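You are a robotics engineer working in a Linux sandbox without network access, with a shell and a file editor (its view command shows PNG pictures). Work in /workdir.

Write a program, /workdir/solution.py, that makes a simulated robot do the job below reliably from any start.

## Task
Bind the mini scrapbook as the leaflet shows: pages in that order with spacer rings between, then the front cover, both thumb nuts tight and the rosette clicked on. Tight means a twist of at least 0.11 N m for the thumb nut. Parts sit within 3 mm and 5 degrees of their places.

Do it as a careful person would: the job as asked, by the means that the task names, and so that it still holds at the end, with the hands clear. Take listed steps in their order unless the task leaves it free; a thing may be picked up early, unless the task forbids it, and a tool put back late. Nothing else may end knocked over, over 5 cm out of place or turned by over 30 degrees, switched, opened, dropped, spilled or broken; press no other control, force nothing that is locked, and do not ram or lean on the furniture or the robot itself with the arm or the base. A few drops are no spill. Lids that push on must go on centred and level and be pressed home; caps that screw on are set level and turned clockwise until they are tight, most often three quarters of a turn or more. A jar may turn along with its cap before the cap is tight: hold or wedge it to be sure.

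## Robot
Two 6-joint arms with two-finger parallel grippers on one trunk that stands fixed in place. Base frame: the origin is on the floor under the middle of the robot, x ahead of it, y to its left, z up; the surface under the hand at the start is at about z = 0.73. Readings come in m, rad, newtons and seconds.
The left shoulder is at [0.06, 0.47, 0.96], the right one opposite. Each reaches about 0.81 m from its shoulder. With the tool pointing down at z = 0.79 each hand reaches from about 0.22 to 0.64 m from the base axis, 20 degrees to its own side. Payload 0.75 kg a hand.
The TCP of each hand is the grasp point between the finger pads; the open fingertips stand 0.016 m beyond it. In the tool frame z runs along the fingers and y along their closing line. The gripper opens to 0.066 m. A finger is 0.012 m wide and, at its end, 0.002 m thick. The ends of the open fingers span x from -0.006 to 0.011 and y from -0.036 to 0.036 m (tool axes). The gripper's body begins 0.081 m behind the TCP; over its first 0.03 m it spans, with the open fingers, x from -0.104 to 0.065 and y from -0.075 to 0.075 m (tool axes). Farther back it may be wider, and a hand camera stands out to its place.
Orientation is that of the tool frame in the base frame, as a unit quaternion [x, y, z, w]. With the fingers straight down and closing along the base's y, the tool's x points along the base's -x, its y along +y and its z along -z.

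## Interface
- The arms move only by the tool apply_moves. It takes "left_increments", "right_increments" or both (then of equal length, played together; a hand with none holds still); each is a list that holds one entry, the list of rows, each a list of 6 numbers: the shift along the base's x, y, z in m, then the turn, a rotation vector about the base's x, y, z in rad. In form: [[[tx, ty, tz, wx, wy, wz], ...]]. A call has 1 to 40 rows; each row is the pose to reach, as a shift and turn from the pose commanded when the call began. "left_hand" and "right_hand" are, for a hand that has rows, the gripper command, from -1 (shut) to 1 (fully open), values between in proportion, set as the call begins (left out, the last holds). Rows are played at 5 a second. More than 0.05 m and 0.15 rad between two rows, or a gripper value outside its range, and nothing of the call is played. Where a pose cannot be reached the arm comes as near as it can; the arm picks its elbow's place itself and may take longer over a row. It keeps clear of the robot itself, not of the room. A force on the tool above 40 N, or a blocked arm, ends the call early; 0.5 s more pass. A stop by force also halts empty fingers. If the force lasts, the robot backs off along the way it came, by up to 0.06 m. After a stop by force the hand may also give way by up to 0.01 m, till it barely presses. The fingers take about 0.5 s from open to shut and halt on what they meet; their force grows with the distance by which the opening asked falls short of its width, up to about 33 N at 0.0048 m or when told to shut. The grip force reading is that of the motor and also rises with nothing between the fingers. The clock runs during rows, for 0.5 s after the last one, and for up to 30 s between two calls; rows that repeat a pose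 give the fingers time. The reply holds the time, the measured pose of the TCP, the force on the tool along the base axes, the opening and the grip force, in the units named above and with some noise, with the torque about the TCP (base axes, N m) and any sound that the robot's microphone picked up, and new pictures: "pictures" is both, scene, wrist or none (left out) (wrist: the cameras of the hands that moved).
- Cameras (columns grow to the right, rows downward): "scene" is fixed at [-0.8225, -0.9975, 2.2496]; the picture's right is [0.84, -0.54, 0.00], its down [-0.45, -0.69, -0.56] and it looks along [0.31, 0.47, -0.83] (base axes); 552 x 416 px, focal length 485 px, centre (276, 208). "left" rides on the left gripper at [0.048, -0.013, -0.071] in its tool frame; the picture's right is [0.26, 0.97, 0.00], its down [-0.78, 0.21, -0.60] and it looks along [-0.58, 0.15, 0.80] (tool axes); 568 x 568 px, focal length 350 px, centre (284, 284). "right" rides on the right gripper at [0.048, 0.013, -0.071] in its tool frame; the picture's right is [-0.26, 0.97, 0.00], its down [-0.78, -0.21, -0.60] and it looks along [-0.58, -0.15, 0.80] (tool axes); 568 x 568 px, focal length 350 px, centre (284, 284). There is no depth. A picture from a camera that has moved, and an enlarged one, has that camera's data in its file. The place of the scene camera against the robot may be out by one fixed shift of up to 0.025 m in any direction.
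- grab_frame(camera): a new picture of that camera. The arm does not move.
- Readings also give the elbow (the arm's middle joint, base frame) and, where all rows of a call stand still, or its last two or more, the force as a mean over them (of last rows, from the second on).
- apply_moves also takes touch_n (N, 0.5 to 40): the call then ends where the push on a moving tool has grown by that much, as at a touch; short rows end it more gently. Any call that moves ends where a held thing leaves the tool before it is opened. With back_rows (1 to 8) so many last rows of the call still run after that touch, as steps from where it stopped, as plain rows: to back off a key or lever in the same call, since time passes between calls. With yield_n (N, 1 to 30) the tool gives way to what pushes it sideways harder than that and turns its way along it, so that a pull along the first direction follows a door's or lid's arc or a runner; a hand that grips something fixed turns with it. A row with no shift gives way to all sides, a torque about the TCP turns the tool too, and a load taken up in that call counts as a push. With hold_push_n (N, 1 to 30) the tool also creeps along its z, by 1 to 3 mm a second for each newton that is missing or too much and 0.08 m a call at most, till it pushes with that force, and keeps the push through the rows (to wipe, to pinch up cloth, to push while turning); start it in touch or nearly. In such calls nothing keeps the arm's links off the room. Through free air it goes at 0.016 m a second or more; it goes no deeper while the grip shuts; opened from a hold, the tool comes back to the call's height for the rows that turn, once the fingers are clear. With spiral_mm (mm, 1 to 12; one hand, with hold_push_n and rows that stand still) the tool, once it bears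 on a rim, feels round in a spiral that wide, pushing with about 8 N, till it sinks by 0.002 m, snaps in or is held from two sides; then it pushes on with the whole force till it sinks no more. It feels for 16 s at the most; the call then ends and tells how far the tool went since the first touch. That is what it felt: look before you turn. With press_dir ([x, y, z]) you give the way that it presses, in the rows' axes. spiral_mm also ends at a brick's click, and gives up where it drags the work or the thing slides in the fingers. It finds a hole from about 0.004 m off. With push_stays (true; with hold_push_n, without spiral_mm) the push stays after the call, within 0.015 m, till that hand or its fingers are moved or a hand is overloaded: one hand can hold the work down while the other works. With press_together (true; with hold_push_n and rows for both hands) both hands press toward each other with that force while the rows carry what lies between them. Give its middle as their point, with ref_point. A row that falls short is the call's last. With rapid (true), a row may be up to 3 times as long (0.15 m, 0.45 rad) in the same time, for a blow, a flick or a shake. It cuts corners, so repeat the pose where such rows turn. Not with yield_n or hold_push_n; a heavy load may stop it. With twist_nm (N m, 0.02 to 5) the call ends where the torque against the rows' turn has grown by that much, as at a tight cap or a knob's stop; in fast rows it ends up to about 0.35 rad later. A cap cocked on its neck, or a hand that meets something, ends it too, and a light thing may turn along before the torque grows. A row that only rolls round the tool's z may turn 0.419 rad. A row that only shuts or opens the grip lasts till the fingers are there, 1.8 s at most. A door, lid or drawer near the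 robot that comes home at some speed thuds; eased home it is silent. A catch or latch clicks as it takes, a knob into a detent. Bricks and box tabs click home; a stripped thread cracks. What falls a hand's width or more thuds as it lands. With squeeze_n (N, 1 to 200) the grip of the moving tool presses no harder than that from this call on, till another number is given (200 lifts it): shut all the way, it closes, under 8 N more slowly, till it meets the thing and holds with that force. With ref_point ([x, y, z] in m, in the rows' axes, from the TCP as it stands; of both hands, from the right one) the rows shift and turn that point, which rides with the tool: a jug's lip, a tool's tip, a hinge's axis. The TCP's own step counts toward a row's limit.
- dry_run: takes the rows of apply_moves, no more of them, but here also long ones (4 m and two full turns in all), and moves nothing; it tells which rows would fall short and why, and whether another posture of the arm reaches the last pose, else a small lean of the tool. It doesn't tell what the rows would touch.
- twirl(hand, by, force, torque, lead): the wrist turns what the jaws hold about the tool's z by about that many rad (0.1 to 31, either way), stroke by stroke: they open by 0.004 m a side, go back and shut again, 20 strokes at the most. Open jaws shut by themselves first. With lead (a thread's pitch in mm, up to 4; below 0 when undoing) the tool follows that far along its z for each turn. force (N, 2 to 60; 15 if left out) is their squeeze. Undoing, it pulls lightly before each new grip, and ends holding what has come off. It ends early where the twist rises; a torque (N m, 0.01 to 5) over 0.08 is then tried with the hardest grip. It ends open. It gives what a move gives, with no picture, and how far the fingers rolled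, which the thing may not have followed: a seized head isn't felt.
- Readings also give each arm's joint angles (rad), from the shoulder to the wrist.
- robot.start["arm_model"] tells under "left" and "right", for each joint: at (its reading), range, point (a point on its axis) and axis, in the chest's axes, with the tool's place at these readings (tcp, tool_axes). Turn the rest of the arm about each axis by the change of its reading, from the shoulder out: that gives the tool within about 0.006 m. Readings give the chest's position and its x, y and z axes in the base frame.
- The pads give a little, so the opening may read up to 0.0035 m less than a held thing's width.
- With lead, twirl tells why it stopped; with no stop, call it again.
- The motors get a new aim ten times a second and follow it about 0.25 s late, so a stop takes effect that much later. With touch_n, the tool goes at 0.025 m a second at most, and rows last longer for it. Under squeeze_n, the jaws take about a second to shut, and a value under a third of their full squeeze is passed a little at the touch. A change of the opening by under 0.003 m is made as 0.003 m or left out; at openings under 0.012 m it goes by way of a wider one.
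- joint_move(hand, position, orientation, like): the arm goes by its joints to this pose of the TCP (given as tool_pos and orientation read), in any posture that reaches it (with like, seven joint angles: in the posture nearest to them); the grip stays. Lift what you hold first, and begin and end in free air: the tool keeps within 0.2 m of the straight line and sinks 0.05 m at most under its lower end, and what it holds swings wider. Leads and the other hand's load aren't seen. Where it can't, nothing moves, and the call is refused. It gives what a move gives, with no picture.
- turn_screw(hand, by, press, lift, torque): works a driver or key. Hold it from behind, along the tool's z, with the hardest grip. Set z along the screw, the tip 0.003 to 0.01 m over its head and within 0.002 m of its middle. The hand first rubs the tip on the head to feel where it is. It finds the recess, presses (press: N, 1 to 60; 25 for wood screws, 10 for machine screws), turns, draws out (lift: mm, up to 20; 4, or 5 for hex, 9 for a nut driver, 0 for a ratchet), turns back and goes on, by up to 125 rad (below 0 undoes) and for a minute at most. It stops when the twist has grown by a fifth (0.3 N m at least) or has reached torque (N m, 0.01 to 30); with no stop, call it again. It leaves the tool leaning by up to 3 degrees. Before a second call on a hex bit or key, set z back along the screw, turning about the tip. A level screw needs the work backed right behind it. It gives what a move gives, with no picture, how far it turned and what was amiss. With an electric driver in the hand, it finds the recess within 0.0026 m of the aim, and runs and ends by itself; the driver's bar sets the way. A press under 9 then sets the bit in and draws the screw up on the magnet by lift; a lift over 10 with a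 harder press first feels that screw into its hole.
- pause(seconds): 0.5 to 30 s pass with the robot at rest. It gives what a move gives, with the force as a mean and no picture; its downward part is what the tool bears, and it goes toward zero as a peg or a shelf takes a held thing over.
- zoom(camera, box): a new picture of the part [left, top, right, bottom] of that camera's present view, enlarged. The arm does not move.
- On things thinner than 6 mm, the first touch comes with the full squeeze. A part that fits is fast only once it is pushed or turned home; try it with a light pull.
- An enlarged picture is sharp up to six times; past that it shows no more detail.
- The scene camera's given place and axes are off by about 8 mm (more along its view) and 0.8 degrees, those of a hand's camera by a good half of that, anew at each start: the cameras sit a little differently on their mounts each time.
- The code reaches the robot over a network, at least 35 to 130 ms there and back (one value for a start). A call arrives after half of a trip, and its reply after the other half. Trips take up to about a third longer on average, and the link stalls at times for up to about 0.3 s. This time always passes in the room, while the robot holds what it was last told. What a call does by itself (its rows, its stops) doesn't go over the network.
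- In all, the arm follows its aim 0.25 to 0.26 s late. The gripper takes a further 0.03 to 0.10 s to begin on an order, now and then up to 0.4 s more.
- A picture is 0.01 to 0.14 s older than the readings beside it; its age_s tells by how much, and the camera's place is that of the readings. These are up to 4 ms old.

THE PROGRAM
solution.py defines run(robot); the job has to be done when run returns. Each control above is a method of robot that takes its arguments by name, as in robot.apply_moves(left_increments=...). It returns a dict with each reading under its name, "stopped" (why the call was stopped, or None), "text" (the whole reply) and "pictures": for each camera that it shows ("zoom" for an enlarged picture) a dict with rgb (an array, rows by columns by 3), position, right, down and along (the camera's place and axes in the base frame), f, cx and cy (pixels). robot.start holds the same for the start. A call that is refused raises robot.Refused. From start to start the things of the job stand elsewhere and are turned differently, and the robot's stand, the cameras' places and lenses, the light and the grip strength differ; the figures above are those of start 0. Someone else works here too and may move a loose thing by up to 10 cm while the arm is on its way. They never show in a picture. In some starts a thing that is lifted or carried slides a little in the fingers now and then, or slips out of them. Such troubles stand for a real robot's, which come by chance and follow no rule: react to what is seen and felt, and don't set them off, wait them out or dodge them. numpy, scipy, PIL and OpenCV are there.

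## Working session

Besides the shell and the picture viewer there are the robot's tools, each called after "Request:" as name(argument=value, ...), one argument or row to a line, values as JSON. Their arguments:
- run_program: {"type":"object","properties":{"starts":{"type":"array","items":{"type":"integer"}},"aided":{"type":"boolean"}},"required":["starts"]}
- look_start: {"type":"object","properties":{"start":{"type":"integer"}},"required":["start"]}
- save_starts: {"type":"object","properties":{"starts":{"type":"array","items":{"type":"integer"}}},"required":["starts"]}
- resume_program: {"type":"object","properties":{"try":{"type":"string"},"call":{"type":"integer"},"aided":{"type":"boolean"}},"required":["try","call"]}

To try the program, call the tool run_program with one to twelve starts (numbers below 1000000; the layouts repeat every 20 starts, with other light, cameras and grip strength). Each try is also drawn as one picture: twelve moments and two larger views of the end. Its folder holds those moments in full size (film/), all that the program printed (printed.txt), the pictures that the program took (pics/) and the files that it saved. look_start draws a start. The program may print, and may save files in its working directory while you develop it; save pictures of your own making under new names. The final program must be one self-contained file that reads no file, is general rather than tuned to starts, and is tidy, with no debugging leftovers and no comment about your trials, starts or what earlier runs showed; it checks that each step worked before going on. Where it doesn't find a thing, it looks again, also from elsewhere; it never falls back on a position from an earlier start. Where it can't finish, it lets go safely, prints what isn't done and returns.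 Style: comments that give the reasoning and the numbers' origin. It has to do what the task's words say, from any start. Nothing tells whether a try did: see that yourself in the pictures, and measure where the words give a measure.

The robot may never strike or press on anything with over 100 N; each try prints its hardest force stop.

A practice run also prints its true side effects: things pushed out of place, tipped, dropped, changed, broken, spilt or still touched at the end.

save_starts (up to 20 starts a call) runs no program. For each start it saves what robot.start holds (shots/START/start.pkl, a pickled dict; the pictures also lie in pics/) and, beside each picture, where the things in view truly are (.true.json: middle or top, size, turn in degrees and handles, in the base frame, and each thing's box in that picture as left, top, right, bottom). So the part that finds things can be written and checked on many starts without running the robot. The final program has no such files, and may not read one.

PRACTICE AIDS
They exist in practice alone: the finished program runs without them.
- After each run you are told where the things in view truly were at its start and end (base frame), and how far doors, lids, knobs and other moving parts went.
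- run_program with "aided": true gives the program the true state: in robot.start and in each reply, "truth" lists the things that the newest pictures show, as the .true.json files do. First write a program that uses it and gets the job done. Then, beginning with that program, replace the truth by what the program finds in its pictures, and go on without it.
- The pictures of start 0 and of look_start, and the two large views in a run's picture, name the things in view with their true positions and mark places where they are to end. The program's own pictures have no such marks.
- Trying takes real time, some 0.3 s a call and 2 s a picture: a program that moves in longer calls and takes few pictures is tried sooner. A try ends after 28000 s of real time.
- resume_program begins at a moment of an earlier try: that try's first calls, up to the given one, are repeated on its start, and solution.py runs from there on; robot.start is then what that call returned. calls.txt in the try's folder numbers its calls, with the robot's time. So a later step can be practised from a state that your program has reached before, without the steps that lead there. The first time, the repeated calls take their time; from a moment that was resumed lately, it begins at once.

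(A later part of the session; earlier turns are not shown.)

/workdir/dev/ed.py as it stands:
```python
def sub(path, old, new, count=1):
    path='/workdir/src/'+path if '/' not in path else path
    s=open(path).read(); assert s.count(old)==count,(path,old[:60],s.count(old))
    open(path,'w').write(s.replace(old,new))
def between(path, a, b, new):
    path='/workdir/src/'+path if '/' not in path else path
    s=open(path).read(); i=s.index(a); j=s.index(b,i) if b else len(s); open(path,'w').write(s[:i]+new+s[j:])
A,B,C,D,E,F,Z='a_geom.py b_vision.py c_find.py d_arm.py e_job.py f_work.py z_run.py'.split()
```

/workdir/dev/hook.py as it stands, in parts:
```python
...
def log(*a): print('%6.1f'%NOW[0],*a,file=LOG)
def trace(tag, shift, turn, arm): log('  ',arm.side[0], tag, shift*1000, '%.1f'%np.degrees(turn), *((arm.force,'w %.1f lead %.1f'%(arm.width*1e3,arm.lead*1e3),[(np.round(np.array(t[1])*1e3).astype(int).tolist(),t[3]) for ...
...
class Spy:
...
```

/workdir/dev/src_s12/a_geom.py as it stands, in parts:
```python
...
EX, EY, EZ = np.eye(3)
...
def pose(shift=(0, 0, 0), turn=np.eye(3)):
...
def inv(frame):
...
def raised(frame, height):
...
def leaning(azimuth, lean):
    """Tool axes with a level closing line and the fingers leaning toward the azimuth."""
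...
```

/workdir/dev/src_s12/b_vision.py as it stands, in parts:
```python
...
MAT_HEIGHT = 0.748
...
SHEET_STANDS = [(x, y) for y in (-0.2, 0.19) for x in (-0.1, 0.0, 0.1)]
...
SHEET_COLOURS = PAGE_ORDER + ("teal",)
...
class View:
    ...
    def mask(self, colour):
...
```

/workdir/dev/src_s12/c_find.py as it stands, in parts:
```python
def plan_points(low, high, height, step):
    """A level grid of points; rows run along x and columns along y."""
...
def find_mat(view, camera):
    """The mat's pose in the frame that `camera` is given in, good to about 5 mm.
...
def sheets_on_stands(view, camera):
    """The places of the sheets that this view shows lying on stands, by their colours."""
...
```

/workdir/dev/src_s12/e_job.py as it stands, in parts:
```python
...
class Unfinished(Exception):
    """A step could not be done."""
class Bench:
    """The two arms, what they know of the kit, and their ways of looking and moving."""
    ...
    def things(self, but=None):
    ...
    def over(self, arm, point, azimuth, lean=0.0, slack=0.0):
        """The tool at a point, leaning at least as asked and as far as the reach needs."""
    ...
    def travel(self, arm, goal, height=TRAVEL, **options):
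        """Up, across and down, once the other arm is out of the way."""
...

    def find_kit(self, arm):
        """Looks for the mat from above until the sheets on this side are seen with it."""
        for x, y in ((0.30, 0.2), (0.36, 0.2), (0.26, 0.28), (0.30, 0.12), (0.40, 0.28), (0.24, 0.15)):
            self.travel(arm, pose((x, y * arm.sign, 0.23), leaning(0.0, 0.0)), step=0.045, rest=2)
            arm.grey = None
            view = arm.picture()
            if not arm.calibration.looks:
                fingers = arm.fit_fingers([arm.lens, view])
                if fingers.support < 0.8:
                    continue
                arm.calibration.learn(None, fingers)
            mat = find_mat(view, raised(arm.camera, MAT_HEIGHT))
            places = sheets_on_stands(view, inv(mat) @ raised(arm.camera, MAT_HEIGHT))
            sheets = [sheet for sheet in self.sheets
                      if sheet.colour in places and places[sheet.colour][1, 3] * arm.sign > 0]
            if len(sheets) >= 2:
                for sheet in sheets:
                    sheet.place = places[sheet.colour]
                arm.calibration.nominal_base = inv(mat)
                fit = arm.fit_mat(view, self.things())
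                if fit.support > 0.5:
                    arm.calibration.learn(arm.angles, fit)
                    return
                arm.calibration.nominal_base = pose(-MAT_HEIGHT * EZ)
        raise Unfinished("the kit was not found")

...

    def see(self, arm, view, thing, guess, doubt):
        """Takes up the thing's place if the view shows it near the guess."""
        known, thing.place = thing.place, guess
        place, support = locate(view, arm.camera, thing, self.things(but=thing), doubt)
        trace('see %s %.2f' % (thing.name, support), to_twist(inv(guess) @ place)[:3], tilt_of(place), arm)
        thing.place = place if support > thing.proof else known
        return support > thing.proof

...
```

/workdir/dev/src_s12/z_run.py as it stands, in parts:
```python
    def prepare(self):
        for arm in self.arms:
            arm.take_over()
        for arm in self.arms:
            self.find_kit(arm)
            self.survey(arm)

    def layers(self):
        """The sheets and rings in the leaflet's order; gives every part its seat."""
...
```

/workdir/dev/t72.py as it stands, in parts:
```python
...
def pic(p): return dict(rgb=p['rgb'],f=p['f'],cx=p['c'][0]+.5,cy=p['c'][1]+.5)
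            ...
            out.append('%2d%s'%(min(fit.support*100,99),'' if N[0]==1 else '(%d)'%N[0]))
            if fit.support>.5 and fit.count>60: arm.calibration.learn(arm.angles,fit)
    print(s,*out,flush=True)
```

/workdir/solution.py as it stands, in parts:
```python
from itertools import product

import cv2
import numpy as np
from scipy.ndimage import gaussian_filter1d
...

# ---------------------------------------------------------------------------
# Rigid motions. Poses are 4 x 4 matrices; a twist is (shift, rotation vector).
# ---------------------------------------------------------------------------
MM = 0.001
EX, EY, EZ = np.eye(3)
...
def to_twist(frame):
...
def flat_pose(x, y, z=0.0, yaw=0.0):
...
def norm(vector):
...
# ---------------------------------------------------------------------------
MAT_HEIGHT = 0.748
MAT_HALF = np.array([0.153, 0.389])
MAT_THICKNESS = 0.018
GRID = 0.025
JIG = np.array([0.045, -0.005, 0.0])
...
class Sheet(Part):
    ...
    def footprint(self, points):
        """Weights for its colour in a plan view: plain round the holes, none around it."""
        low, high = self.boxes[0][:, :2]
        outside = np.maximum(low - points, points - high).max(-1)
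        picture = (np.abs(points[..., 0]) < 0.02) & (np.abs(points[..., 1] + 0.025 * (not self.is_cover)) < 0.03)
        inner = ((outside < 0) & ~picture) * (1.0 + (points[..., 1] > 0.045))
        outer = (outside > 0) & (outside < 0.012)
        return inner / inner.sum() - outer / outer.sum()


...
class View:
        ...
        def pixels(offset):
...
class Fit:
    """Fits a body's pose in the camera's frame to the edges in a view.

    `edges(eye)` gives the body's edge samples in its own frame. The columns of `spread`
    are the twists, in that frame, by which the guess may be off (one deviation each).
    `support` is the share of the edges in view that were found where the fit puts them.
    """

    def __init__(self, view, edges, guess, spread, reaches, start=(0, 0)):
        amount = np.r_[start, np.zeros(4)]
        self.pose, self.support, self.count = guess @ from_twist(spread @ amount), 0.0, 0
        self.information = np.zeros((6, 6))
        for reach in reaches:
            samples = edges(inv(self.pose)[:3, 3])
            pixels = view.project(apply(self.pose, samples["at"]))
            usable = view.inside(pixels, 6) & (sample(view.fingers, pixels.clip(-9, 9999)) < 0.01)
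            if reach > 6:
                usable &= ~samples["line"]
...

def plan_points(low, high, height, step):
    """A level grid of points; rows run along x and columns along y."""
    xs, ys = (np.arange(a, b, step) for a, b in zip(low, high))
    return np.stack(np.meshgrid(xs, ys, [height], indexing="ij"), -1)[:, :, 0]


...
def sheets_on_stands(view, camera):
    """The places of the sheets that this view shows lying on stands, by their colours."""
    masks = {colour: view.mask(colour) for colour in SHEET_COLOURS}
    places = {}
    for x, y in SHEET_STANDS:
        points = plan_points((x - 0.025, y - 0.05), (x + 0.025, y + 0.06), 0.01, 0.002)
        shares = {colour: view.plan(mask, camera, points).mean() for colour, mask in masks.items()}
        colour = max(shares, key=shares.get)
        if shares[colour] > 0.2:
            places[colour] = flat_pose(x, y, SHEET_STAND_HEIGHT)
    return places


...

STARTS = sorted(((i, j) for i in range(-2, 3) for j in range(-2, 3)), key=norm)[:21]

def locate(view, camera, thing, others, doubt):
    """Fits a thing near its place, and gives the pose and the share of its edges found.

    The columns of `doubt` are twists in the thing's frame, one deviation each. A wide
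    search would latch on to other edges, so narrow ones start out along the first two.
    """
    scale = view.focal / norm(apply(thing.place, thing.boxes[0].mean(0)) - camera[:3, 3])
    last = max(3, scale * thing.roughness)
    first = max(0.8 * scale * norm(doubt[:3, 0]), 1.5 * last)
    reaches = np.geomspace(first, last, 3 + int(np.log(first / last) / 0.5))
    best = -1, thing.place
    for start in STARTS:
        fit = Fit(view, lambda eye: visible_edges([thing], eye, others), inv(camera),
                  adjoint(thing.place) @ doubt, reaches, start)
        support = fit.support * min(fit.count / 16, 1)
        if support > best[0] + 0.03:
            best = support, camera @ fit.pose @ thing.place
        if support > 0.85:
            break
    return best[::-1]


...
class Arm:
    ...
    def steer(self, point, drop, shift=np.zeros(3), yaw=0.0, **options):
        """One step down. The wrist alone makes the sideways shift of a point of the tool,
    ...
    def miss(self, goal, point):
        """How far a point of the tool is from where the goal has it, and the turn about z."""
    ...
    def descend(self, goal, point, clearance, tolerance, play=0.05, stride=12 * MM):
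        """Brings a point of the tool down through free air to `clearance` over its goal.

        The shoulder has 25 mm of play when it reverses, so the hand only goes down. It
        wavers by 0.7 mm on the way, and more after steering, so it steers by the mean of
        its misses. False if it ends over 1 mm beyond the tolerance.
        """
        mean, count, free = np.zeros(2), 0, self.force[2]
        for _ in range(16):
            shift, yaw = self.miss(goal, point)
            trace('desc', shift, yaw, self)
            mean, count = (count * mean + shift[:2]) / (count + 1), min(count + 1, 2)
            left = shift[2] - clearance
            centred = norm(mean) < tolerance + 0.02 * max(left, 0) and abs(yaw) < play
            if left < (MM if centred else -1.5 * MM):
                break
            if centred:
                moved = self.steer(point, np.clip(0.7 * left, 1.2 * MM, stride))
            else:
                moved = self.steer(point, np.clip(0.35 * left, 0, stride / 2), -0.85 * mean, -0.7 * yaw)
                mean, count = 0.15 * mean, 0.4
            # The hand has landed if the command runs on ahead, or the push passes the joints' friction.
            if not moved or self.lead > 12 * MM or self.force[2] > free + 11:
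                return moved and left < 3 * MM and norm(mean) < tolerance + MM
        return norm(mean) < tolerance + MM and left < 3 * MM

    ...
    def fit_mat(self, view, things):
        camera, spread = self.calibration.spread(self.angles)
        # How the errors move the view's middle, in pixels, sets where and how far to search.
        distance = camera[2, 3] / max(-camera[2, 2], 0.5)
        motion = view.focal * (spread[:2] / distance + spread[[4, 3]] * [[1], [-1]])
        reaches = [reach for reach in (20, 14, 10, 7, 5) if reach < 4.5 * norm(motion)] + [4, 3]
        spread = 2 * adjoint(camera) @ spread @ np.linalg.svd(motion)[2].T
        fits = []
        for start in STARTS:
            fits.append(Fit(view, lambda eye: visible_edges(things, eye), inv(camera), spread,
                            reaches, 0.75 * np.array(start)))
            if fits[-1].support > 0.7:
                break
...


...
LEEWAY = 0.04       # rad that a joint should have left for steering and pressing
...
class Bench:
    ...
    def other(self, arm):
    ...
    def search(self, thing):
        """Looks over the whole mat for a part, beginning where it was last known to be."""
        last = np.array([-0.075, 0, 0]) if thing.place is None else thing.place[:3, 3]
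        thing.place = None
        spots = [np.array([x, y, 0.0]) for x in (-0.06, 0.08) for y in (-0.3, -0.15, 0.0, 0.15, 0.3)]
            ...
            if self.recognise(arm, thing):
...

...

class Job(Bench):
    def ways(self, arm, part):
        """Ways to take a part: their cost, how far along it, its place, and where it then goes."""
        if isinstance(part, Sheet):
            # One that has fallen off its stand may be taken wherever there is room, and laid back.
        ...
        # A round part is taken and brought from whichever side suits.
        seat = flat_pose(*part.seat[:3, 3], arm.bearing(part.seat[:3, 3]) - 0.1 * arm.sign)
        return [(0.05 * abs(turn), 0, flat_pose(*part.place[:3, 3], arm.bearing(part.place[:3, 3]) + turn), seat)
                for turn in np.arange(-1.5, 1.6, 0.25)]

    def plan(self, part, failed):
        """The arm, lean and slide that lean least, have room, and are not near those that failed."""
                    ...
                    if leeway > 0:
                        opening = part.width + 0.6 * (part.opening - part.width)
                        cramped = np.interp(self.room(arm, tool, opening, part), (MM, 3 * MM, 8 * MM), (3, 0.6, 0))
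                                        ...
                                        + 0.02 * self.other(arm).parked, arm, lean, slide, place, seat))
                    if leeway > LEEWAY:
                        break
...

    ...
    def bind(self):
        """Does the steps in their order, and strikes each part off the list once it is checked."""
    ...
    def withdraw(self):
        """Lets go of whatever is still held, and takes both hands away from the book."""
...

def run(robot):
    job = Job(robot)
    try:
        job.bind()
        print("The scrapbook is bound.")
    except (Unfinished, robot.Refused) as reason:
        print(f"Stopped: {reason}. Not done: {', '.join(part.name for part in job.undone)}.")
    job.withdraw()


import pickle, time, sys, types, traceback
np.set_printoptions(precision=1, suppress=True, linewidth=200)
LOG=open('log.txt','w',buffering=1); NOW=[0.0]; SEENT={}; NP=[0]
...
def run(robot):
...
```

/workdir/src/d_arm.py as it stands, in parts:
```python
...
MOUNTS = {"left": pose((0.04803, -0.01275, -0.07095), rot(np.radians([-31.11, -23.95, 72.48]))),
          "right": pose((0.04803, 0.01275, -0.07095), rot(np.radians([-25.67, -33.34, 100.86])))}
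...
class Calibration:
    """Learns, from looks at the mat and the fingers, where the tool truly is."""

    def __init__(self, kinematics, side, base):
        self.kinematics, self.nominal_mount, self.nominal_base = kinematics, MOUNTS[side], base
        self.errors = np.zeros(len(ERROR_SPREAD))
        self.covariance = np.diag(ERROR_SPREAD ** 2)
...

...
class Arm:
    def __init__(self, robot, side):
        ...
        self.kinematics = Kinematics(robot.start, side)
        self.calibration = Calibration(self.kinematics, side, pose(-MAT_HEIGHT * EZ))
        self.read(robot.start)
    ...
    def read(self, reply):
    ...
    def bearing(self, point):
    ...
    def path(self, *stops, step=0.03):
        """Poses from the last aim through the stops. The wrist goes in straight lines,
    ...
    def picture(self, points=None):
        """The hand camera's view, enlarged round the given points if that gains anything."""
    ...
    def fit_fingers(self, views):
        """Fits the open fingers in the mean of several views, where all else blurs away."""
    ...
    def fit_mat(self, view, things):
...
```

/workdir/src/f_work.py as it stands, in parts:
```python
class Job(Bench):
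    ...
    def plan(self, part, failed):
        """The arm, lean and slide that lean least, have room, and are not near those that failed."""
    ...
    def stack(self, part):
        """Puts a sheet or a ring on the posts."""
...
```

Request:
run_program(
  starts=[410,412,415,421,427,446],
  aided=true,
)

```text
start 410: the program ran to its end; ended at 147 s after 123 calls; force stops 0; side effects: none; picture: runs/051_start410/film.png
truly, at the start (base frame, m): photo page middle [0.433, -0.27, 0.759], turned -90.0 degrees; spacer ring middle [0.333, -0.39, 0.757], turned -90.0 degrees; photo page middle [0.533, 0.12, 0.759], turned -90.0 degrees; spacer ring middle [0.383, 0.25, 0.757], turned -90.0 degrees; spacer ring middle [0.383, -0.39, 0.757], turned -90.0 degrees; photo page middle [0.333, -0.27, 0.759], turned -90.0 degrees; spacer ring middle [0.433, 0.25, 0.757], turned -90.0 degrees; spacer ring middle [0.433, -0.39, 0.757], turned -90.0 degrees; photo page middle [0.333, 0.12, 0.759], turned -90.0 degrees; spacer ring middle [0.483, -0.39, 0.757], turned -90.0 degrees; photo page middle [0.533, -0.27, 0.759], turned -90.0 degrees; spacer ring middle [0.533, -0.39, 0.757], turned -90.0 degrees; front cover middle [0.433, 0.12, 0.758], turned -90.0 degrees; thumb nut middle [0.358, -0.005, 0.753], turned 90.0 degrees; thumb nut middle [0.358, -0.065, 0.753], turned 90.0 degrees; snap rosette middle [0.358, -0.132, 0.757], turned 90.0 degrees
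truly, at the end (base frame, m): photo page middle [0.433, -0.27, 0.759], turned -90.0 degrees; spacer ring middle [0.333, -0.39, 0.757], turned -90.0 degrees; photo page middle [0.533, 0.12, 0.759], turned -90.0 degrees; spacer ring middle [0.383, -0.39, 0.757], turned -90.0 degrees; photo page middle [0.333, -0.27, 0.759], turned -90.0 degrees; spacer ring middle [0.433, -0.39, 0.757], turned -90.0 degrees; photo page middle [0.333, 0.12, 0.759], turned -90.0 degrees; spacer ring middle [0.483, -0.39, 0.757], turned -90.0 degrees; photo page middle [0.533, -0.27, 0.759], turned -90.0 degrees; spacer ring middle [0.533, -0.39, 0.757], turned -90.0 degrees; front cover middle [0.478, -0.075, 0.754], turned -91.0 degrees; snap rosette middle [0.477, -0.123, 0.763], turned 87.0 degrees; binding board middle [0.433, -0.07, 0.744], turned -90.0 degrees; back cover middle [0.478, -0.075, 0.778], turned -90.0 degrees; pink baby t-shirt middle [0.66, -0.616, 0.752], its own corners (two of the hem, then the upper outer ends) [[0.707, -0.643, 0.732], [0.647, -0.673, 0.732], [0.612, -0.645, 0.731], [0.738, -0.549, 0.731]], the middle of its top edge [0.631, -0.623, 0.76], 28% lying open
clicked [-2.   0.  -2.3]

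start 412: the program ran to its end; ended at 187 s after 162 calls; force stops 0; side effects: none; picture: runs/051_start412/film.png
truly, at the start (base frame, m): photo page middle [0.383, -0.22, 0.759], turned -90.0 degrees; spacer ring middle [0.283, 0.3, 0.757], turned -90.0 degrees; spacer ring middle [0.283, -0.34, 0.757], turned -90.0 degrees; photo page middle [0.483, 0.17, 0.759], turned -90.0 degrees; spacer ring middle [0.333, 0.3, 0.757], turned -90.0 degrees; spacer ring middle [0.333, -0.34, 0.757], turned -90.0 degrees; photo page middle [0.283, -0.22, 0.759], turned -90.0 degrees; spacer ring middle [0.383, 0.3, 0.757], turned -90.0 degrees; spacer ring middle [0.383, -0.34, 0.757], turned -90.0 degrees; photo page middle [0.283, 0.17, 0.759], turned -90.0 degrees; spacer ring middle [0.433, 0.3, 0.757], turned -90.0 degrees; spacer ring middle [0.433, -0.34, 0.757], turned -90.0 degrees; photo page middle [0.483, -0.22, 0.759], turned -90.0 degrees; spacer ring middle [0.483, -0.34, 0.757], turned -90.0 degrees; front cover middle [0.383, 0.17, 0.758], turned -90.0 degrees; thumb nut middle [0.308, 0.045, 0.753], turned 90.0 degrees
truly, at the end (base frame, m): photo page middle [0.383, -0.22, 0.759], turned -90.0 degrees; spacer ring middle [0.283, -0.34, 0.757], turned -90.0 degrees; photo page middle [0.483, 0.17, 0.759], turned -90.0 degrees; spacer ring middle [0.333, -0.34, 0.757], turned -90.0 degrees; photo page middle [0.283, -0.22, 0.759], turned -90.0 degrees; spacer ring middle [0.383, -0.34, 0.757], turned -90.0 degrees; photo page middle [0.283, 0.17, 0.759], turned -90.0 degrees; spacer ring middle [0.433, -0.34, 0.757], turned -90.0 degrees; photo page middle [0.483, -0.22, 0.759], turned -90.0 degrees; spacer ring middle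 [0.483, -0.34, 0.757], turned -90.0 degrees; front cover middle [0.428, -0.025, 0.754], turned -90.0 degrees; snap rosette middle [0.428, -0.073, 0.763], turned 85.0 degrees; binding board middle [0.383, -0.02, 0.744], turned -90.0 degrees; back cover middle [0.428, -0.025, 0.778], turned -89.0 degrees; pink baby t-shirt middle [0.61, -0.566, 0.752], its own corners (two of the hem, then the upper outer ends) [[0.657, -0.593, 0.732], [0.597, -0.623, 0.732], [0.562, -0.595, 0.731], [0.688, -0.499, 0.731]], the middle of its top edge [0.581, -0.573, 0.76], 28% lying open
clicked [ 0.  -2.  -2.3]

start 415: the program ran to its end; ended at 145 s after 129 calls; force stops 0; side effects: none; picture: runs/051_start415/film.png
truly, at the start (base frame, m): photo page middle [0.483, -0.22, 0.759], turned -90.0 degrees; spacer ring middle [0.383, 0.3, 0.757], turned -90.0 degrees; spacer ring middle [0.383, -0.34, 0.757], turned -90.0 degrees; photo page middle [0.583, 0.17, 0.759], turned -90.0 degrees; spacer ring middle [0.433, 0.3, 0.757], turned -90.0 degrees; photo page middle [0.383, -0.22, 0.759], turned -90.0 degrees; spacer ring middle [0.483, -0.34, 0.757], turned -90.0 degrees; photo page middle [0.383, 0.17, 0.759], turned -90.0 degrees; spacer ring middle [0.533, -0.34, 0.757], turned -90.0 degrees; photo page middle [0.583, -0.22, 0.759], turned -90.0 degrees; spacer ring middle [0.583, -0.34, 0.757], turned -90.0 degrees; front cover middle [0.483, 0.17, 0.758], turned -90.0 degrees; thumb nut middle [0.408, 0.045, 0.753], turned 90.0 degrees; thumb nut middle [0.408, -0.015, 0.753], turned 90.0 degrees; snap rosette middle [0.392, -0.086, 0.757], turned -152.0 degrees; binding board middle [0.483, -0.02, 0.744], turned -90.0 degrees
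truly, at the end (base frame, m): photo page middle [0.483, -0.219, 0.759], turned -90.0 degrees; spacer ring middle [0.383, -0.34, 0.757], turned -90.0 degrees; photo page middle [0.583, 0.171, 0.759], turned -90.0 degrees; spacer ring middle [0.433, -0.34, 0.757], turned -90.0 degrees; photo page middle [0.383, -0.219, 0.759], turned -90.0 degrees; spacer ring middle [0.483, -0.34, 0.757], turned -90.0 degrees; photo page middle [0.383, 0.171, 0.759], turned -90.0 degrees; spacer ring middle [0.533, -0.34, 0.757], turned -90.0 degrees; photo page middle [0.583, -0.219, 0.759], turned -90.0 degrees; spacer ring middle [0.583, -0.34, 0.757], turned -90.0 degrees; front cover middle [0.528, -0.025, 0.754], turned -91.0 degrees; snap rosette middle [0.527, -0.073, 0.763], turned -155.0 degrees; binding board middle [0.483, -0.02, 0.744], turned -90.0 degrees; back cover middle [0.528, -0.025, 0.778], turned -90.0 degrees; pink baby t-shirt middle [0.71, -0.566, 0.752], its own corners (two of the hem, then the upper outer ends) [[0.757, -0.593, 0.732], [0.697, -0.623, 0.732], [0.662, -0.595, 0.731], [0.788, -0.499, 0.731]], the middle of its top edge [0.681, -0.573, 0.76], 28% lying open
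clicked [ 2.2  0.  -2.3]

start 421: the program ran to its end; ended at 209 s after 167 calls; force stops 0; side effects: none; picture: runs/051_start421/film.png
truly, at the start (base frame, m): photo page middle [0.383, -0.27, 0.759], turned -90.0 degrees; spacer ring middle [0.283, 0.25, 0.757], turned -90.0 degrees; spacer ring middle [0.283, -0.39, 0.757], turned -90.0 degrees; photo page middle [0.483, 0.12, 0.759], turned -90.0 degrees; spacer ring middle [0.333, 0.25, 0.757], turned -90.0 degrees; spacer ring middle [0.333, -0.39, 0.757], turned -90.0 degrees; photo page middle [0.283, -0.27, 0.759], turned -90.0 degrees; spacer ring middle [0.383, 0.25, 0.757], turned -90.0 degrees; spacer ring middle [0.383, -0.39, 0.757], turned -90.0 degrees; photo page middle [0.283, 0.12, 0.759], turned -90.0 degrees; spacer ring middle [0.433, 0.25, 0.757], turned -90.0 degrees; spacer ring middle [0.433, -0.39, 0.757], turned -90.0 degrees; photo page middle [0.483, -0.27, 0.759], turned -90.0 degrees; spacer ring middle [0.483, 0.25, 0.757], turned -90.0 degrees; spacer ring middle [0.483, -0.39, 0.757], turned -90.0 degrees; front cover middle [0.383, 0.12, 0.758], turned -90.0 degrees
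truly, at the end (base frame, m): photo page middle [0.383, -0.269, 0.759], turned -90.0 degrees; photo page middle [0.483, 0.121, 0.759], turned -90.0 degrees; spacer ring middle [0.333, -0.39, 0.757], turned -90.0 degrees; photo page middle [0.283, -0.269, 0.759], turned -90.0 degrees; spacer ring middle [0.383, -0.39, 0.757], turned -90.0 degrees; photo page middle [0.283, 0.121, 0.759], turned -90.0 degrees; spacer ring middle [0.433, -0.39, 0.757], turned -90.0 degrees; photo page middle [0.483, -0.269, 0.759], turned -90.0 degrees; spacer ring middle [0.483, -0.39, 0.757], turned -90.0 degrees; front cover middle [0.428, -0.075, 0.754], turned -91.0 degrees; snap rosette middle [0.427, -0.123, 0.763], turned -132.0 degrees; binding board middle [0.383, -0.07, 0.744], turned -90.0 degrees; back cover middle [0.428, -0.075, 0.778], turned -90.0 degrees; pink baby t-shirt middle [0.61, -0.616, 0.752], its own corners (two of the hem, then the upper outer ends) [[0.657, -0.643, 0.732], [0.597, -0.673, 0.732], [0.562, -0.645, 0.731], [0.688, -0.549, 0.731]], the middle of its top edge [0.581, -0.623, 0.76], 28% lying open; mini scrapbook leaflet middle [0.672, -0.135, 0.863], turned -84.0 degrees
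clicked [ 2.2  0.  -2.3]

start 427: the program ran to its end; ended at 183 s after 159 calls; force stops 0; side effects: none; picture: runs/051_start427/film.png
truly, at the start (base frame, m): photo page middle [0.383, -0.22, 0.759], turned -90.0 degrees; spacer ring middle [0.283, 0.3, 0.757], turned -90.0 degrees; photo page middle [0.483, 0.17, 0.759], turned -90.0 degrees; spacer ring middle [0.333, 0.3, 0.757], turned -90.0 degrees; photo page middle [0.283, -0.22, 0.759], turned -90.0 degrees; spacer ring middle [0.383, 0.3, 0.757], turned -90.0 degrees; spacer ring middle [0.383, -0.34, 0.757], turned -90.0 degrees; photo page middle [0.283, 0.17, 0.759], turned -90.0 degrees; spacer ring middle [0.433, 0.3, 0.757], turned -90.0 degrees; spacer ring middle [0.433, -0.34, 0.757], turned -90.0 degrees; photo page middle [0.483, -0.22, 0.759], turned -90.0 degrees; spacer ring middle [0.483, -0.34, 0.757], turned -90.0 degrees; front cover middle [0.383, 0.17, 0.758], turned -90.0 degrees; thumb nut middle [0.308, 0.045, 0.753], turned 90.0 degrees; thumb nut middle [0.308, -0.015, 0.753], turned 90.0 degrees; back cover middle [0.428, -0.025, 0.778], turned -90.0 degrees
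truly, at the end (base frame, m): photo page middle [0.383, -0.22, 0.759], turned -90.0 degrees; spacer ring middle [0.283, -0.34, 0.757], turned -90.0 degrees; photo page middle [0.483, 0.17, 0.759], turned -90.0 degrees; spacer ring middle [0.333, -0.34, 0.757], turned -90.0 degrees; photo page middle [0.283, -0.22, 0.759], turned -90.0 degrees; spacer ring middle [0.383, -0.34, 0.757], turned -90.0 degrees; photo page middle [0.283, 0.17, 0.759], turned -90.0 degrees; spacer ring middle [0.433, -0.34, 0.757], turned -90.0 degrees; photo page middle [0.483, -0.22, 0.759], turned -90.0 degrees; spacer ring middle [0.483, -0.34, 0.757], turned -90.0 degrees; front cover middle [0.428, -0.025, 0.754], turned -90.0 degrees; snap rosette middle [0.428, -0.073, 0.763], turned 92.0 degrees; binding board middle [0.383, -0.02, 0.744], turned -90.0 degrees; back cover middle [0.428, -0.025, 0.778], turned -90.0 degrees; pink baby t-shirt middle [0.61, -0.566, 0.752], its own corners (two of the hem, then the upper outer ends) [[0.657, -0.593, 0.732], [0.597, -0.623, 0.732], [0.562, -0.595, 0.731], [0.688, -0.499, 0.731]], the middle of its top edge [0.581, -0.573, 0.76], 28% lying open
clicked [ 2.2  0.  -2.3]

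start 446: the program ran to its end; ended at 185 s after 163 calls; force stops 0; side effects: none; picture: runs/051_start446/film.png
truly, at the start (base frame, m): photo page middle [0.483, -0.27, 0.759], turned -90.0 degrees; spacer ring middle [0.383, 0.25, 0.757], turned -90.0 degrees; spacer ring middle [0.383, -0.39, 0.757], turned -90.0 degrees; photo page middle [0.583, 0.12, 0.759], turned -90.0 degrees; spacer ring middle [0.433, -0.39, 0.757], turned -90.0 degrees; photo page middle [0.383, -0.27, 0.759], turned -90.0 degrees; spacer ring middle [0.483, -0.39, 0.757], turned -90.0 degrees; photo page middle [0.383, 0.12, 0.759], turned -90.0 degrees; spacer ring middle [0.533, 0.25, 0.757], turned -90.0 degrees; spacer ring middle [0.533, -0.39, 0.757], turned -90.0 degrees; photo page middle [0.583, -0.27, 0.759], turned -90.0 degrees; spacer ring middle [0.583, 0.25, 0.757], turned -90.0 degrees; spacer ring middle [0.583, -0.39, 0.757], turned -90.0 degrees; front cover middle [0.483, 0.12, 0.758], turned -90.0 degrees; thumb nut middle [0.391, 0.008, 0.753], turned 1.0 degrees; thumb nut middle [0.408, -0.065, 0.753], turned 90.0 degrees
truly, at the end (base frame, m): photo page middle [0.483, -0.269, 0.759], turned -90.0 degrees; spacer ring middle [0.383, -0.39, 0.757], turned -90.0 degrees; photo page middle [0.583, 0.121, 0.759], turned -90.0 degrees; spacer ring middle [0.433, -0.39, 0.757], turned -90.0 degrees; photo page middle [0.383, -0.269, 0.759], turned -90.0 degrees; spacer ring middle [0.483, -0.39, 0.757], turned -90.0 degrees; photo page middle [0.383, 0.121, 0.759], turned -90.0 degrees; spacer ring middle [0.533, -0.39, 0.757], turned -90.0 degrees; photo page middle [0.583, -0.269, 0.759], turned -90.0 degrees; spacer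 ring middle [0.583, -0.39, 0.757], turned -90.0 degrees; front cover middle [0.528, -0.075, 0.754], turned -91.0 degrees; snap rosette middle [0.527, -0.123, 0.763], turned 87.0 degrees; binding board middle [0.483, -0.07, 0.744], turned -90.0 degrees; back cover middle [0.528, -0.075, 0.778], turned -90.0 degrees
clicked [-2.   0.  -2.3]
```

```bash
cd /workdir && python3 - <<'EOF'
import sys; sys.path.insert(0,'dev')
from ed import *
between(E,"    def find_kit(self, arm):","    def see(self, arm, view",'''    def calibrate(self, arm):
        """Finds the kit and the arm's errors; after a failure it begins afresh from elsewhere."""
        for x, y in ((0.30, 0.2), (0.36, 0.2), (0.26, 0.28), (0.30, 0.12), (0.40, 0.28), (0.24, 0.15)):
            arm.calibration, arm.grey = Calibration(arm.kinematics, arm.side), None
            self.travel(arm, pose((x, y * arm.sign, 0.23), leaning(0.0, 0.0)), step=0.045, rest=2)
            if self.find_kit(arm) and self.survey(arm):
                return
        raise Unfinished(f"the {arm.side} hand's camera does not make out the kit")

    def find_kit(self, arm):
        """Looks for the fingers, the mat, and at least two of the sheets on this arm's side."""
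        view = arm.picture()
        fingers = arm.fit_fingers([arm.lens, view])
        if fingers.support < 0.8:
            return False
        arm.calibration.learn(None, fingers)
        arm.calibration.nominal_base = inv(find_mat(view, raised(arm.camera, MAT_HEIGHT)))
        places = {colour: place for colour, place in sheets_on_stands(view, arm.camera).items()
                  if place[1, 3] * arm.sign > 0}
        if len(places) < 2:
            return False
        for sheet in self.sheets:
            sheet.place = places.get(sheet.colour, sheet.place)
        return self.learn(arm, view)

    def survey(self, arm):
        """Learns the arm's errors from the kit, seen from postures like those of the work."""
        looks = 0
        for x, y, z, turn, lean in ((-0.04, 0.12, 0.17, 0, 0), (-0.10, 0.22, 0.09, 40, 0),
                                    (-0.10, 0.30, 0.07, 0, 15), (0.05, 0.29, 0.08, -40, 25),
                                    (0.04, 0.20, 0.09, 0, 10), (-0.07, 0.03, 0.10, 0, 0),
                                    (0.01, 0.03, 0.11, -35, 25), (0.01, 0.03, 0.11, 25, 25)):
            point = np.array([x, y * arm.sign, z])
            azimuth = arm.bearing(point) + np.radians(turn) * arm.sign
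            self.travel(arm, self.over(arm, point, azimuth, np.radians(lean)), z, step=0.045, rest=2)
            looks += self.learn(arm, arm.picture())
        return looks >= 6

    def learn(self, arm, view):
        """Adds a view to the arm's calibration if the kit's edges are found in it."""
        fit = arm.fit_mat(view, self.things())
        found = fit.support > 0.55 and fit.count > 60
        if found:
            arm.calibration.learn(arm.angles, fit)
        return found

''')
sub(D,"def __init__(self, kinematics, side, base):\n        self.kinematics, self.nominal_mount, self.nominal_base = kinematics, MOUNTS[side], base\n",
"def __init__(self, kinematics, side):\n        self.kinematics, self.nominal_mount = kinematics, MOUNTS[side]\n        self.nominal_base = pose(-MAT_HEIGHT * EZ)      # until the mat is found\n")
sub(D,"Calibration(self.kinematics, side, pose(-MAT_HEIGHT * EZ))","Calibration(self.kinematics, side)")
sub(Z,"            self.find_kit(arm)\n            self.survey(arm)\n","            self.calibrate(arm)\n")
EOF
cat > dev/t73.py <<'EOF'
import sys,re
src=open('/workdir/dev/t72.py').read()
src=src.replace("            if fit.support>.5 and fit.count>60: arm.calibration.learn(arm.angles,fit)","""            if fit.support>.5 and fit.count>60: arm.calibration.learn(arm.angles,fit)
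            v=arm.view(pic(p)); row=[]
            for (x,y),c in zip(SHEET_STANDS,('green','pink','purple','blue','teal','yellow')):
                pts=plan_points((x - 0.025, y - 0.05), (x + 0.025, y + 0.06), 0.01, 0.002)
                sh={k:v.plan(v.mask(k),arm.camera,pts).mean() for k in SHEET_COLOURS}
                row.append('%s %.2f/%.2f'%(c,sh[c],max(w for k,w in sh.items() if k!=c)))
            print(*row)""")
exec(src)
EOF
python3 dev/t73.py runs/050_start406; python3 - <<'EOF'
import re,glob,collections
s=''.join(open(f).read() for f in sorted(glob.glob('/workdir/src/[a-z]_*.py')))
import tokenize,io
c=collections.Counter(t.string for t in tokenize.generate_tokens(io.StringIO(s).readline) if t.type==tokenize.NAME)
import ast
d=set()
for n in ast.walk(ast.parse(s)):
    if isinstance(n,(ast.FunctionDef,ast.ClassDef)): d.add(n.name)
    if isinstance(n,ast.Name) and isinstance(n.ctx,ast.Store): d.add(n.id)
    if isinstance(n,ast.Attribute) and isinstance(n.ctx,ast.Store): d.add(n.attr)
    if isinstance(n,ast.arg): d.add(n.arg)
print([k for k in d if c[k]==1])
print([ (i+1,len(l)) for i,l in enumerate(s.split('\n')) if len(l)>110])
EOF
grep -c "> search [a-z]* page\|> search front" runs/04[39]_*/log.txt | grep -v ":0"; python3 -c "import pyflakes" ; python3 -c "import pycodestyle"
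```

```text
green 0.29/0.00 pink 0.56/0.01 purple 0.17/0.00 blue 0.00/0.00 teal 0.00/0.00 yellow 0.00/0.00
green 0.05/0.00 pink 0.55/0.00 purple 0.20/0.00 blue 0.00/0.00 teal 0.00/0.00 yellow 0.02/0.00
green 0.38/0.00 pink 0.32/0.00 purple 0.19/0.00 blue 0.00/0.00 teal 0.00/0.00 yellow 0.00/0.00
green 0.10/0.00 pink 0.08/0.00 purple 0.25/0.00 blue 0.00/0.00 teal 0.00/0.00 yellow 0.00/0.00
green 0.00/0.00 pink 0.23/0.00 purple 0.28/0.00 blue 0.00/0.00 teal 0.00/0.00 yellow 0.00/0.00
green 0.00/0.00 pink 0.18/0.00 purple 0.33/0.00 blue 0.00/0.00 teal 0.00/0.00 yellow 0.00/0.00
green 0.00/0.00 pink 0.00/0.00 purple 0.00/0.00 blue 0.00/0.00 teal 0.25/0.03 yellow 0.23/0.09
green 0.00/0.00 pink 0.00/0.00 purple 0.00/0.00 blue 0.03/0.00 teal 0.41/0.02 yellow 0.17/0.09
green 0.00/0.00 pink 0.00/0.00 purple 0.15/0.00 blue 0.00/0.00 teal 0.00/0.00 yellow 0.04/0.08
406 | yaw   8 n2 86 89(4) 93 91 96 85 87 78 71
['run', 'MAT_THICKNESS']
[(323, 113), (1392, 113), (1405, 115)]
runs/049_start311/log.txt:1
runs/049_start367/log.txt:1Traceback (most recent call last):
  File "<string>", line 1, in <module>
    import pyflakes
ModuleNotFoundError: No module named 'pyflakes'
Traceback (most recent call last):
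  File "<string>", line 1, in <module>
    import pycodestyle
ModuleNotFoundError: No module named 'pycodestyle'
```

```bash
cd /workdir && python3 - <<'EOF'
import sys; sys.path.insert(0,'dev')
from ed import *
sub(C,"        if shares[colour] > 0.2:\n","        # A blurred striped page shows its colour on a sixth of its face, a photo on less.\n        if shares[colour] > 0.13:\n")
sub(B,"MAT_THICKNESS = 0.018\n","")
sub(B,"MAT_HEIGHT = 0.748\n","MAT_HEIGHT = 0.748      # over the floor: the table's 0.73 m and the mat's 18 mm\n")
sub(A,"from itertools import product\n",'''"""Binds the mini scrapbook: five pages with spacer rings, the front cover, two nuts, a rosette.

The holes leave half a millimetre round the posts, while the arms' readings are off by several
millimetres and degrees. So each arm first calibrates itself by fitting a model of the kit to
its camera's pictures. Each part is then found, measured again in the jaws beside its post,
steered on by the wrist, and looked at in its seat before the next one is taken.
"""
from itertools import product

''')
sub(A,"from itertools import product\n\n\n","from itertools import product\n\n")
sub(C,"def plan_points(low, high, height, step):",'''# ---------------------------------------------------------------------------
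# Finding things
# ---------------------------------------------------------------------------
def plan_points(low, high, height, step):''')
sub(C,"STARTS = sorted(","# Where fits set out from, in deviations off the guess, the nearest first.\nSEEDS = sorted(")
sub(C,"    for start in STARTS:","    for seed in SEEDS:")
sub(C,"reaches, start)","reaches, seed)")
sub(C,"so narrow ones start out along the first two","so narrow ones set out along the first two")
sub(D,"        for start in STARTS:","        for seed in SEEDS:")
sub(D,"0.75 * np.array(start)))","0.75 * np.array(seed)))")
sub(B,"reaches, start=(0, 0)):\n        amount = np.r_[start, np.zeros(4)]","reaches, seed=(0, 0)):\n        amount = np.r_[seed, np.zeros(4)]")
sub(B,"    are the twists, in that frame, by which the guess may be off (one deviation each).\n","    are the twists, in that frame, by which the guess may be off (one deviation each); the\n    search sets out `seed` deviations along the first two, and narrows through `reaches` pixels.\n")
sub(B,'''        picture = (np.abs(points[..., 0]) < 0.02) & (np.abs(points[..., 1] + 0.025 * (not self.is_cover)) < 0.03)
        inner = ((outside < 0) & ~picture)''','''        picture = (np.abs(points - (0, 0 if self.is_cover else -0.025)) < (0.02, 0.03)).all(-1)
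        inner = ((outside < 0) & ~picture)''')
sub(F,'''        seat = flat_pose(*part.seat[:3, 3], arm.bearing(part.seat[:3, 3]) - 0.1 * arm.sign)
        return [(0.05 * abs(turn), 0, flat_pose(*part.place[:3, 3], arm.bearing(part.place[:3, 3]) + turn), seat)
''','''        at, goal = part.place[:3, 3], part.seat[:3, 3]
        seat = flat_pose(*goal, arm.bearing(goal) - 0.1 * arm.sign)
        return [(0.05 * abs(turn), 0, flat_pose(*at, arm.bearing(at) + turn), seat)
''')
between(F,"                        opening = part.width + 0.6 *","                    if leeway > LEEWAY:",'''                        penalty = self.awkward(arm, part, tool, failed) + 20 * max(LEEWAY - leeway, 0)
                        options.append((cost + lean + penalty, arm, lean, slide, place, seat))
''')
sub(F,"    def plan(self, part, failed):",'''    def awkward(self, arm, part, tool, failed):
        """What speaks against a grasp, in radians of lean that would be as bad: little room
        for the fingers, a likeness to one that has failed, and a change of arms."""
        room = self.room(arm, tool, part.width + 0.6 * (part.opening - part.width), part)
        worn = sum(norm(to_twist(inv(tool) @ old) * [1, 1, 1, 0.03, 0.03, 0.03]) < 0.01 for old in failed)
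        cramped = np.interp(room, (MM, 3 * MM, 8 * MM), (3, 0.6, 0))
        return cramped + 0.5 * worn + 0.02 * self.other(arm).parked

    def plan(self, part, failed):''')
sub(D,'''            shift, yaw = self.miss(goal, point)
            trace('sink %.1f' % (lead * 1000), shift, yaw, self)
            drop = np.clip(0.75 * shift[2], 1.5 * MM, step)
            if shift[2] < 0.8 * MM or lead > preload or not self.steer(point, drop):
                break
            lead = max(0.9 * lead + drop - (shift[2] - self.miss(goal, point)[0][2]), 0)
        return shift[2] < 0.8 * MM
''','''            left = self.miss(goal, point)[0][2]
            trace('sink %.1f' % (lead * 1000), *self.miss(goal, point), self)
            drop = np.clip(0.75 * left, 1.5 * MM, step)
            if left < 0.8 * MM or lead > preload or not self.steer(point, drop):
                break
            lead = max(0.9 * lead + drop - (left - self.miss(goal, point)[0][2]), 0)
        return left < 0.8 * MM
''')
sub(E,"        last = np.array([-0.075, 0, 0]) if thing.place is None else thing.place[:3, 3]\n","        # A part not seen yet is first sought in the free space beside the jig.\n        last = JIG - 0.12 * EX if thing.place is None else thing.place[:3, 3]\n")
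s=open('src/'+F).read().rstrip('\n')+'\n\n'; open('src/'+F,'w').write(s)
s=open('src/'+Z).read().lstrip('\n'); open('src/'+Z,'w').write(s)
between(Z,"def run(robot):","",'''def run(robot):
    job = Job(robot)
    try:
        job.bind()
        print("The scrapbook is bound.")
    except Exception as reason:     # whatever it was, the hands must still let go safely
        print(f"Stopped: {reason}. Not done: {', '.join(part.name for part in job.undone)}.")
    try:
        job.withdraw()
    except robot.Refused as reason:
        print(f"The hands could not be taken away: {reason}")
''')
sub(F,"class Job(Bench):\n",'class Job(Bench):\n    """The steps of the binding."""\n\n')
EOF
cat > build.sh <<'EOF'
#!/bin/sh
cd /workdir
if [ -n "$1" ]; then cat src/[a-z]_*.py dev/hook.py "$@" > solution.py
else cat src/[a-z]_*.py | grep -v '^ *trace[23]\?(' > solution.py; fi
python3 -m py_compile solution.py
EOF
./build.sh; grep -n "trace" solution.py; wc solution.py; python3 - <<'EOF'
import re
s=open('/workdir/solution.py').read()
print([(m.start(),s[m.end():m.end()+30]) for m in re.finditer(r'\n\n\n+(?=    )|\n\n\n\n|[^\n]\n\n?(?=(class|def) )',s) if s[m.start()]!='-'])
print([ (i+1,len(l)) for i,l in enumerate(s.split('\n')) if len(l)>110])
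EOF
head -20 solution.py; grep -n -B3 -A3 "def prepare" solution.py; grep -n -i "start" solution.py | grep "#\|\"\"\""; ls dev/*sim* dev/*smoke* dev/*fake* 2>/dev/null
```

```text
 1886 11578 91922 solution.py
[]
[]
"""Binds the mini scrapbook: five pages with spacer rings, the front cover, two nuts, a rosette.

The holes leave half a millimetre round the posts, while the arms' readings are off by several
millimetres and degrees. So each arm first calibrates itself by fitting a model of the kit to
its camera's pictures. Each part is then found, measured again in the jaws beside its post,
steered on by the wrist, and looked at in its seat before the next one is taken.
"""
from itertools import product

import cv2
import numpy as np
from scipy.ndimage import gaussian_filter1d
from scipy.spatial.transform import Rotation

# ---------------------------------------------------------------------------
# Rigid motions. Poses are 4 x 4 matrices; a twist is (shift, rotation vector).
# ---------------------------------------------------------------------------
MM = 0.001
EX, EY, EZ = np.eye(3)

1820-            self.put_down(arm)
1821-        raise Unfinished("the rosette would not snap on")
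1822-
1823:    def prepare(self):
1824-        for arm in self.arms:
1825-            arm.take_over()
1826-        for arm in self.arms:
726:# mirror image): start and end in mm, and the way out of the finger.
1681:        """Gets a nut or the rosette started on its pin; gives the arm, which still holds it."""
```

```bash
cd /workdir && cat > dev/x20.py <<'EOF'
def run(robot):
    robot=Spy(robot,2400); job=Job(robot)
    try:
        sv=Bench.survey; n=[0]
        def survey(self,arm):
            r=sv(self,arm); n[0]+=1; log('SURVEY',r); return r and n[0] not in (1,3)
        Bench.survey=survey
        job.prepare()
        for part in job.layers()[:3]: job.stack(part)
        print('ok',n)
    except Exception: log(traceback.format_exc()); print(traceback.format_exc()[-400:])
    job.withdraw()
EOF
./build.sh dev/x20.py
```

```text
(no output)
```

Request:
run_program(
  starts=[406],
  aided=true,
)

```text
start 406: the program ran to its end; ended at 225 s after 192 calls; force stops 0; side effects: none; picture: runs/052_start406/film.png
truly, at the start (base frame, m): photo page middle [0.483, -0.27, 0.759], turned -90.0 degrees; spacer ring middle [0.383, 0.25, 0.757], turned -90.0 degrees; spacer ring middle [0.383, -0.39, 0.757], turned -90.0 degrees; photo page middle [0.583, 0.12, 0.759], turned -90.0 degrees; spacer ring middle [0.433, -0.39, 0.757], turned -90.0 degrees; photo page middle [0.383, -0.27, 0.759], turned -90.0 degrees; spacer ring middle [0.483, 0.25, 0.757], turned -90.0 degrees; spacer ring middle [0.483, -0.39, 0.757], turned -90.0 degrees; photo page middle [0.383, 0.12, 0.759], turned -90.0 degrees; spacer ring middle [0.533, 0.25, 0.757], turned -90.0 degrees; spacer ring middle [0.533, -0.39, 0.757], turned -90.0 degrees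; photo page middle [0.583, -0.27, 0.759], turned -90.0 degrees; spacer ring middle [0.583, 0.25, 0.757], turned -90.0 degrees; spacer ring middle [0.583, -0.39, 0.757], turned -90.0 degrees; front cover middle [0.483, 0.12, 0.758], turned -90.0 degrees; thumb nut middle [0.391, 0.008, 0.753], turned 1.0 degrees
truly, at the end (base frame, m): photo page middle [0.528, -0.074, 0.755], turned -89.0 degrees; spacer ring middle [0.508, -0.019, 0.757], turned -78.0 degrees; spacer ring middle [0.546, -0.018, 0.757], turned -19.0 degrees; photo page middle [0.583, 0.121, 0.759], turned -90.0 degrees; spacer ring middle [0.433, -0.39, 0.757], turned -90.0 degrees; photo page middle [0.383, -0.269, 0.759], turned -90.0 degrees; spacer ring middle [0.483, -0.39, 0.757], turned -90.0 degrees; photo page middle [0.383, 0.121, 0.759], turned -90.0 degrees; spacer ring middle [0.533, -0.39, 0.757], turned -90.0 degrees; photo page middle [0.583, -0.269, 0.759], turned -90.0 degrees; spacer ring middle [0.583, -0.39, 0.757], turned -90.0 degrees; front cover middle [0.483, 0.12, 0.758], turned -90.0 degrees; binding board middle [0.483, -0.07, 0.744], turned -90.0 degrees; back cover middle [0.528, -0.075, 0.778], turned -89.0 degrees
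ok [4]
```

```bash
cd /workdir && ./build.sh && cp solution.py dev/final_v1.py && cp -r src dev/src_s13 && md5sum solution.py && df -h /workdir | tail -1
```

```text
a2d8dfca1d021a22ad1bb76fa433b117  solution.py
/dev/vda        252G  7.8G   74G  10% /
```

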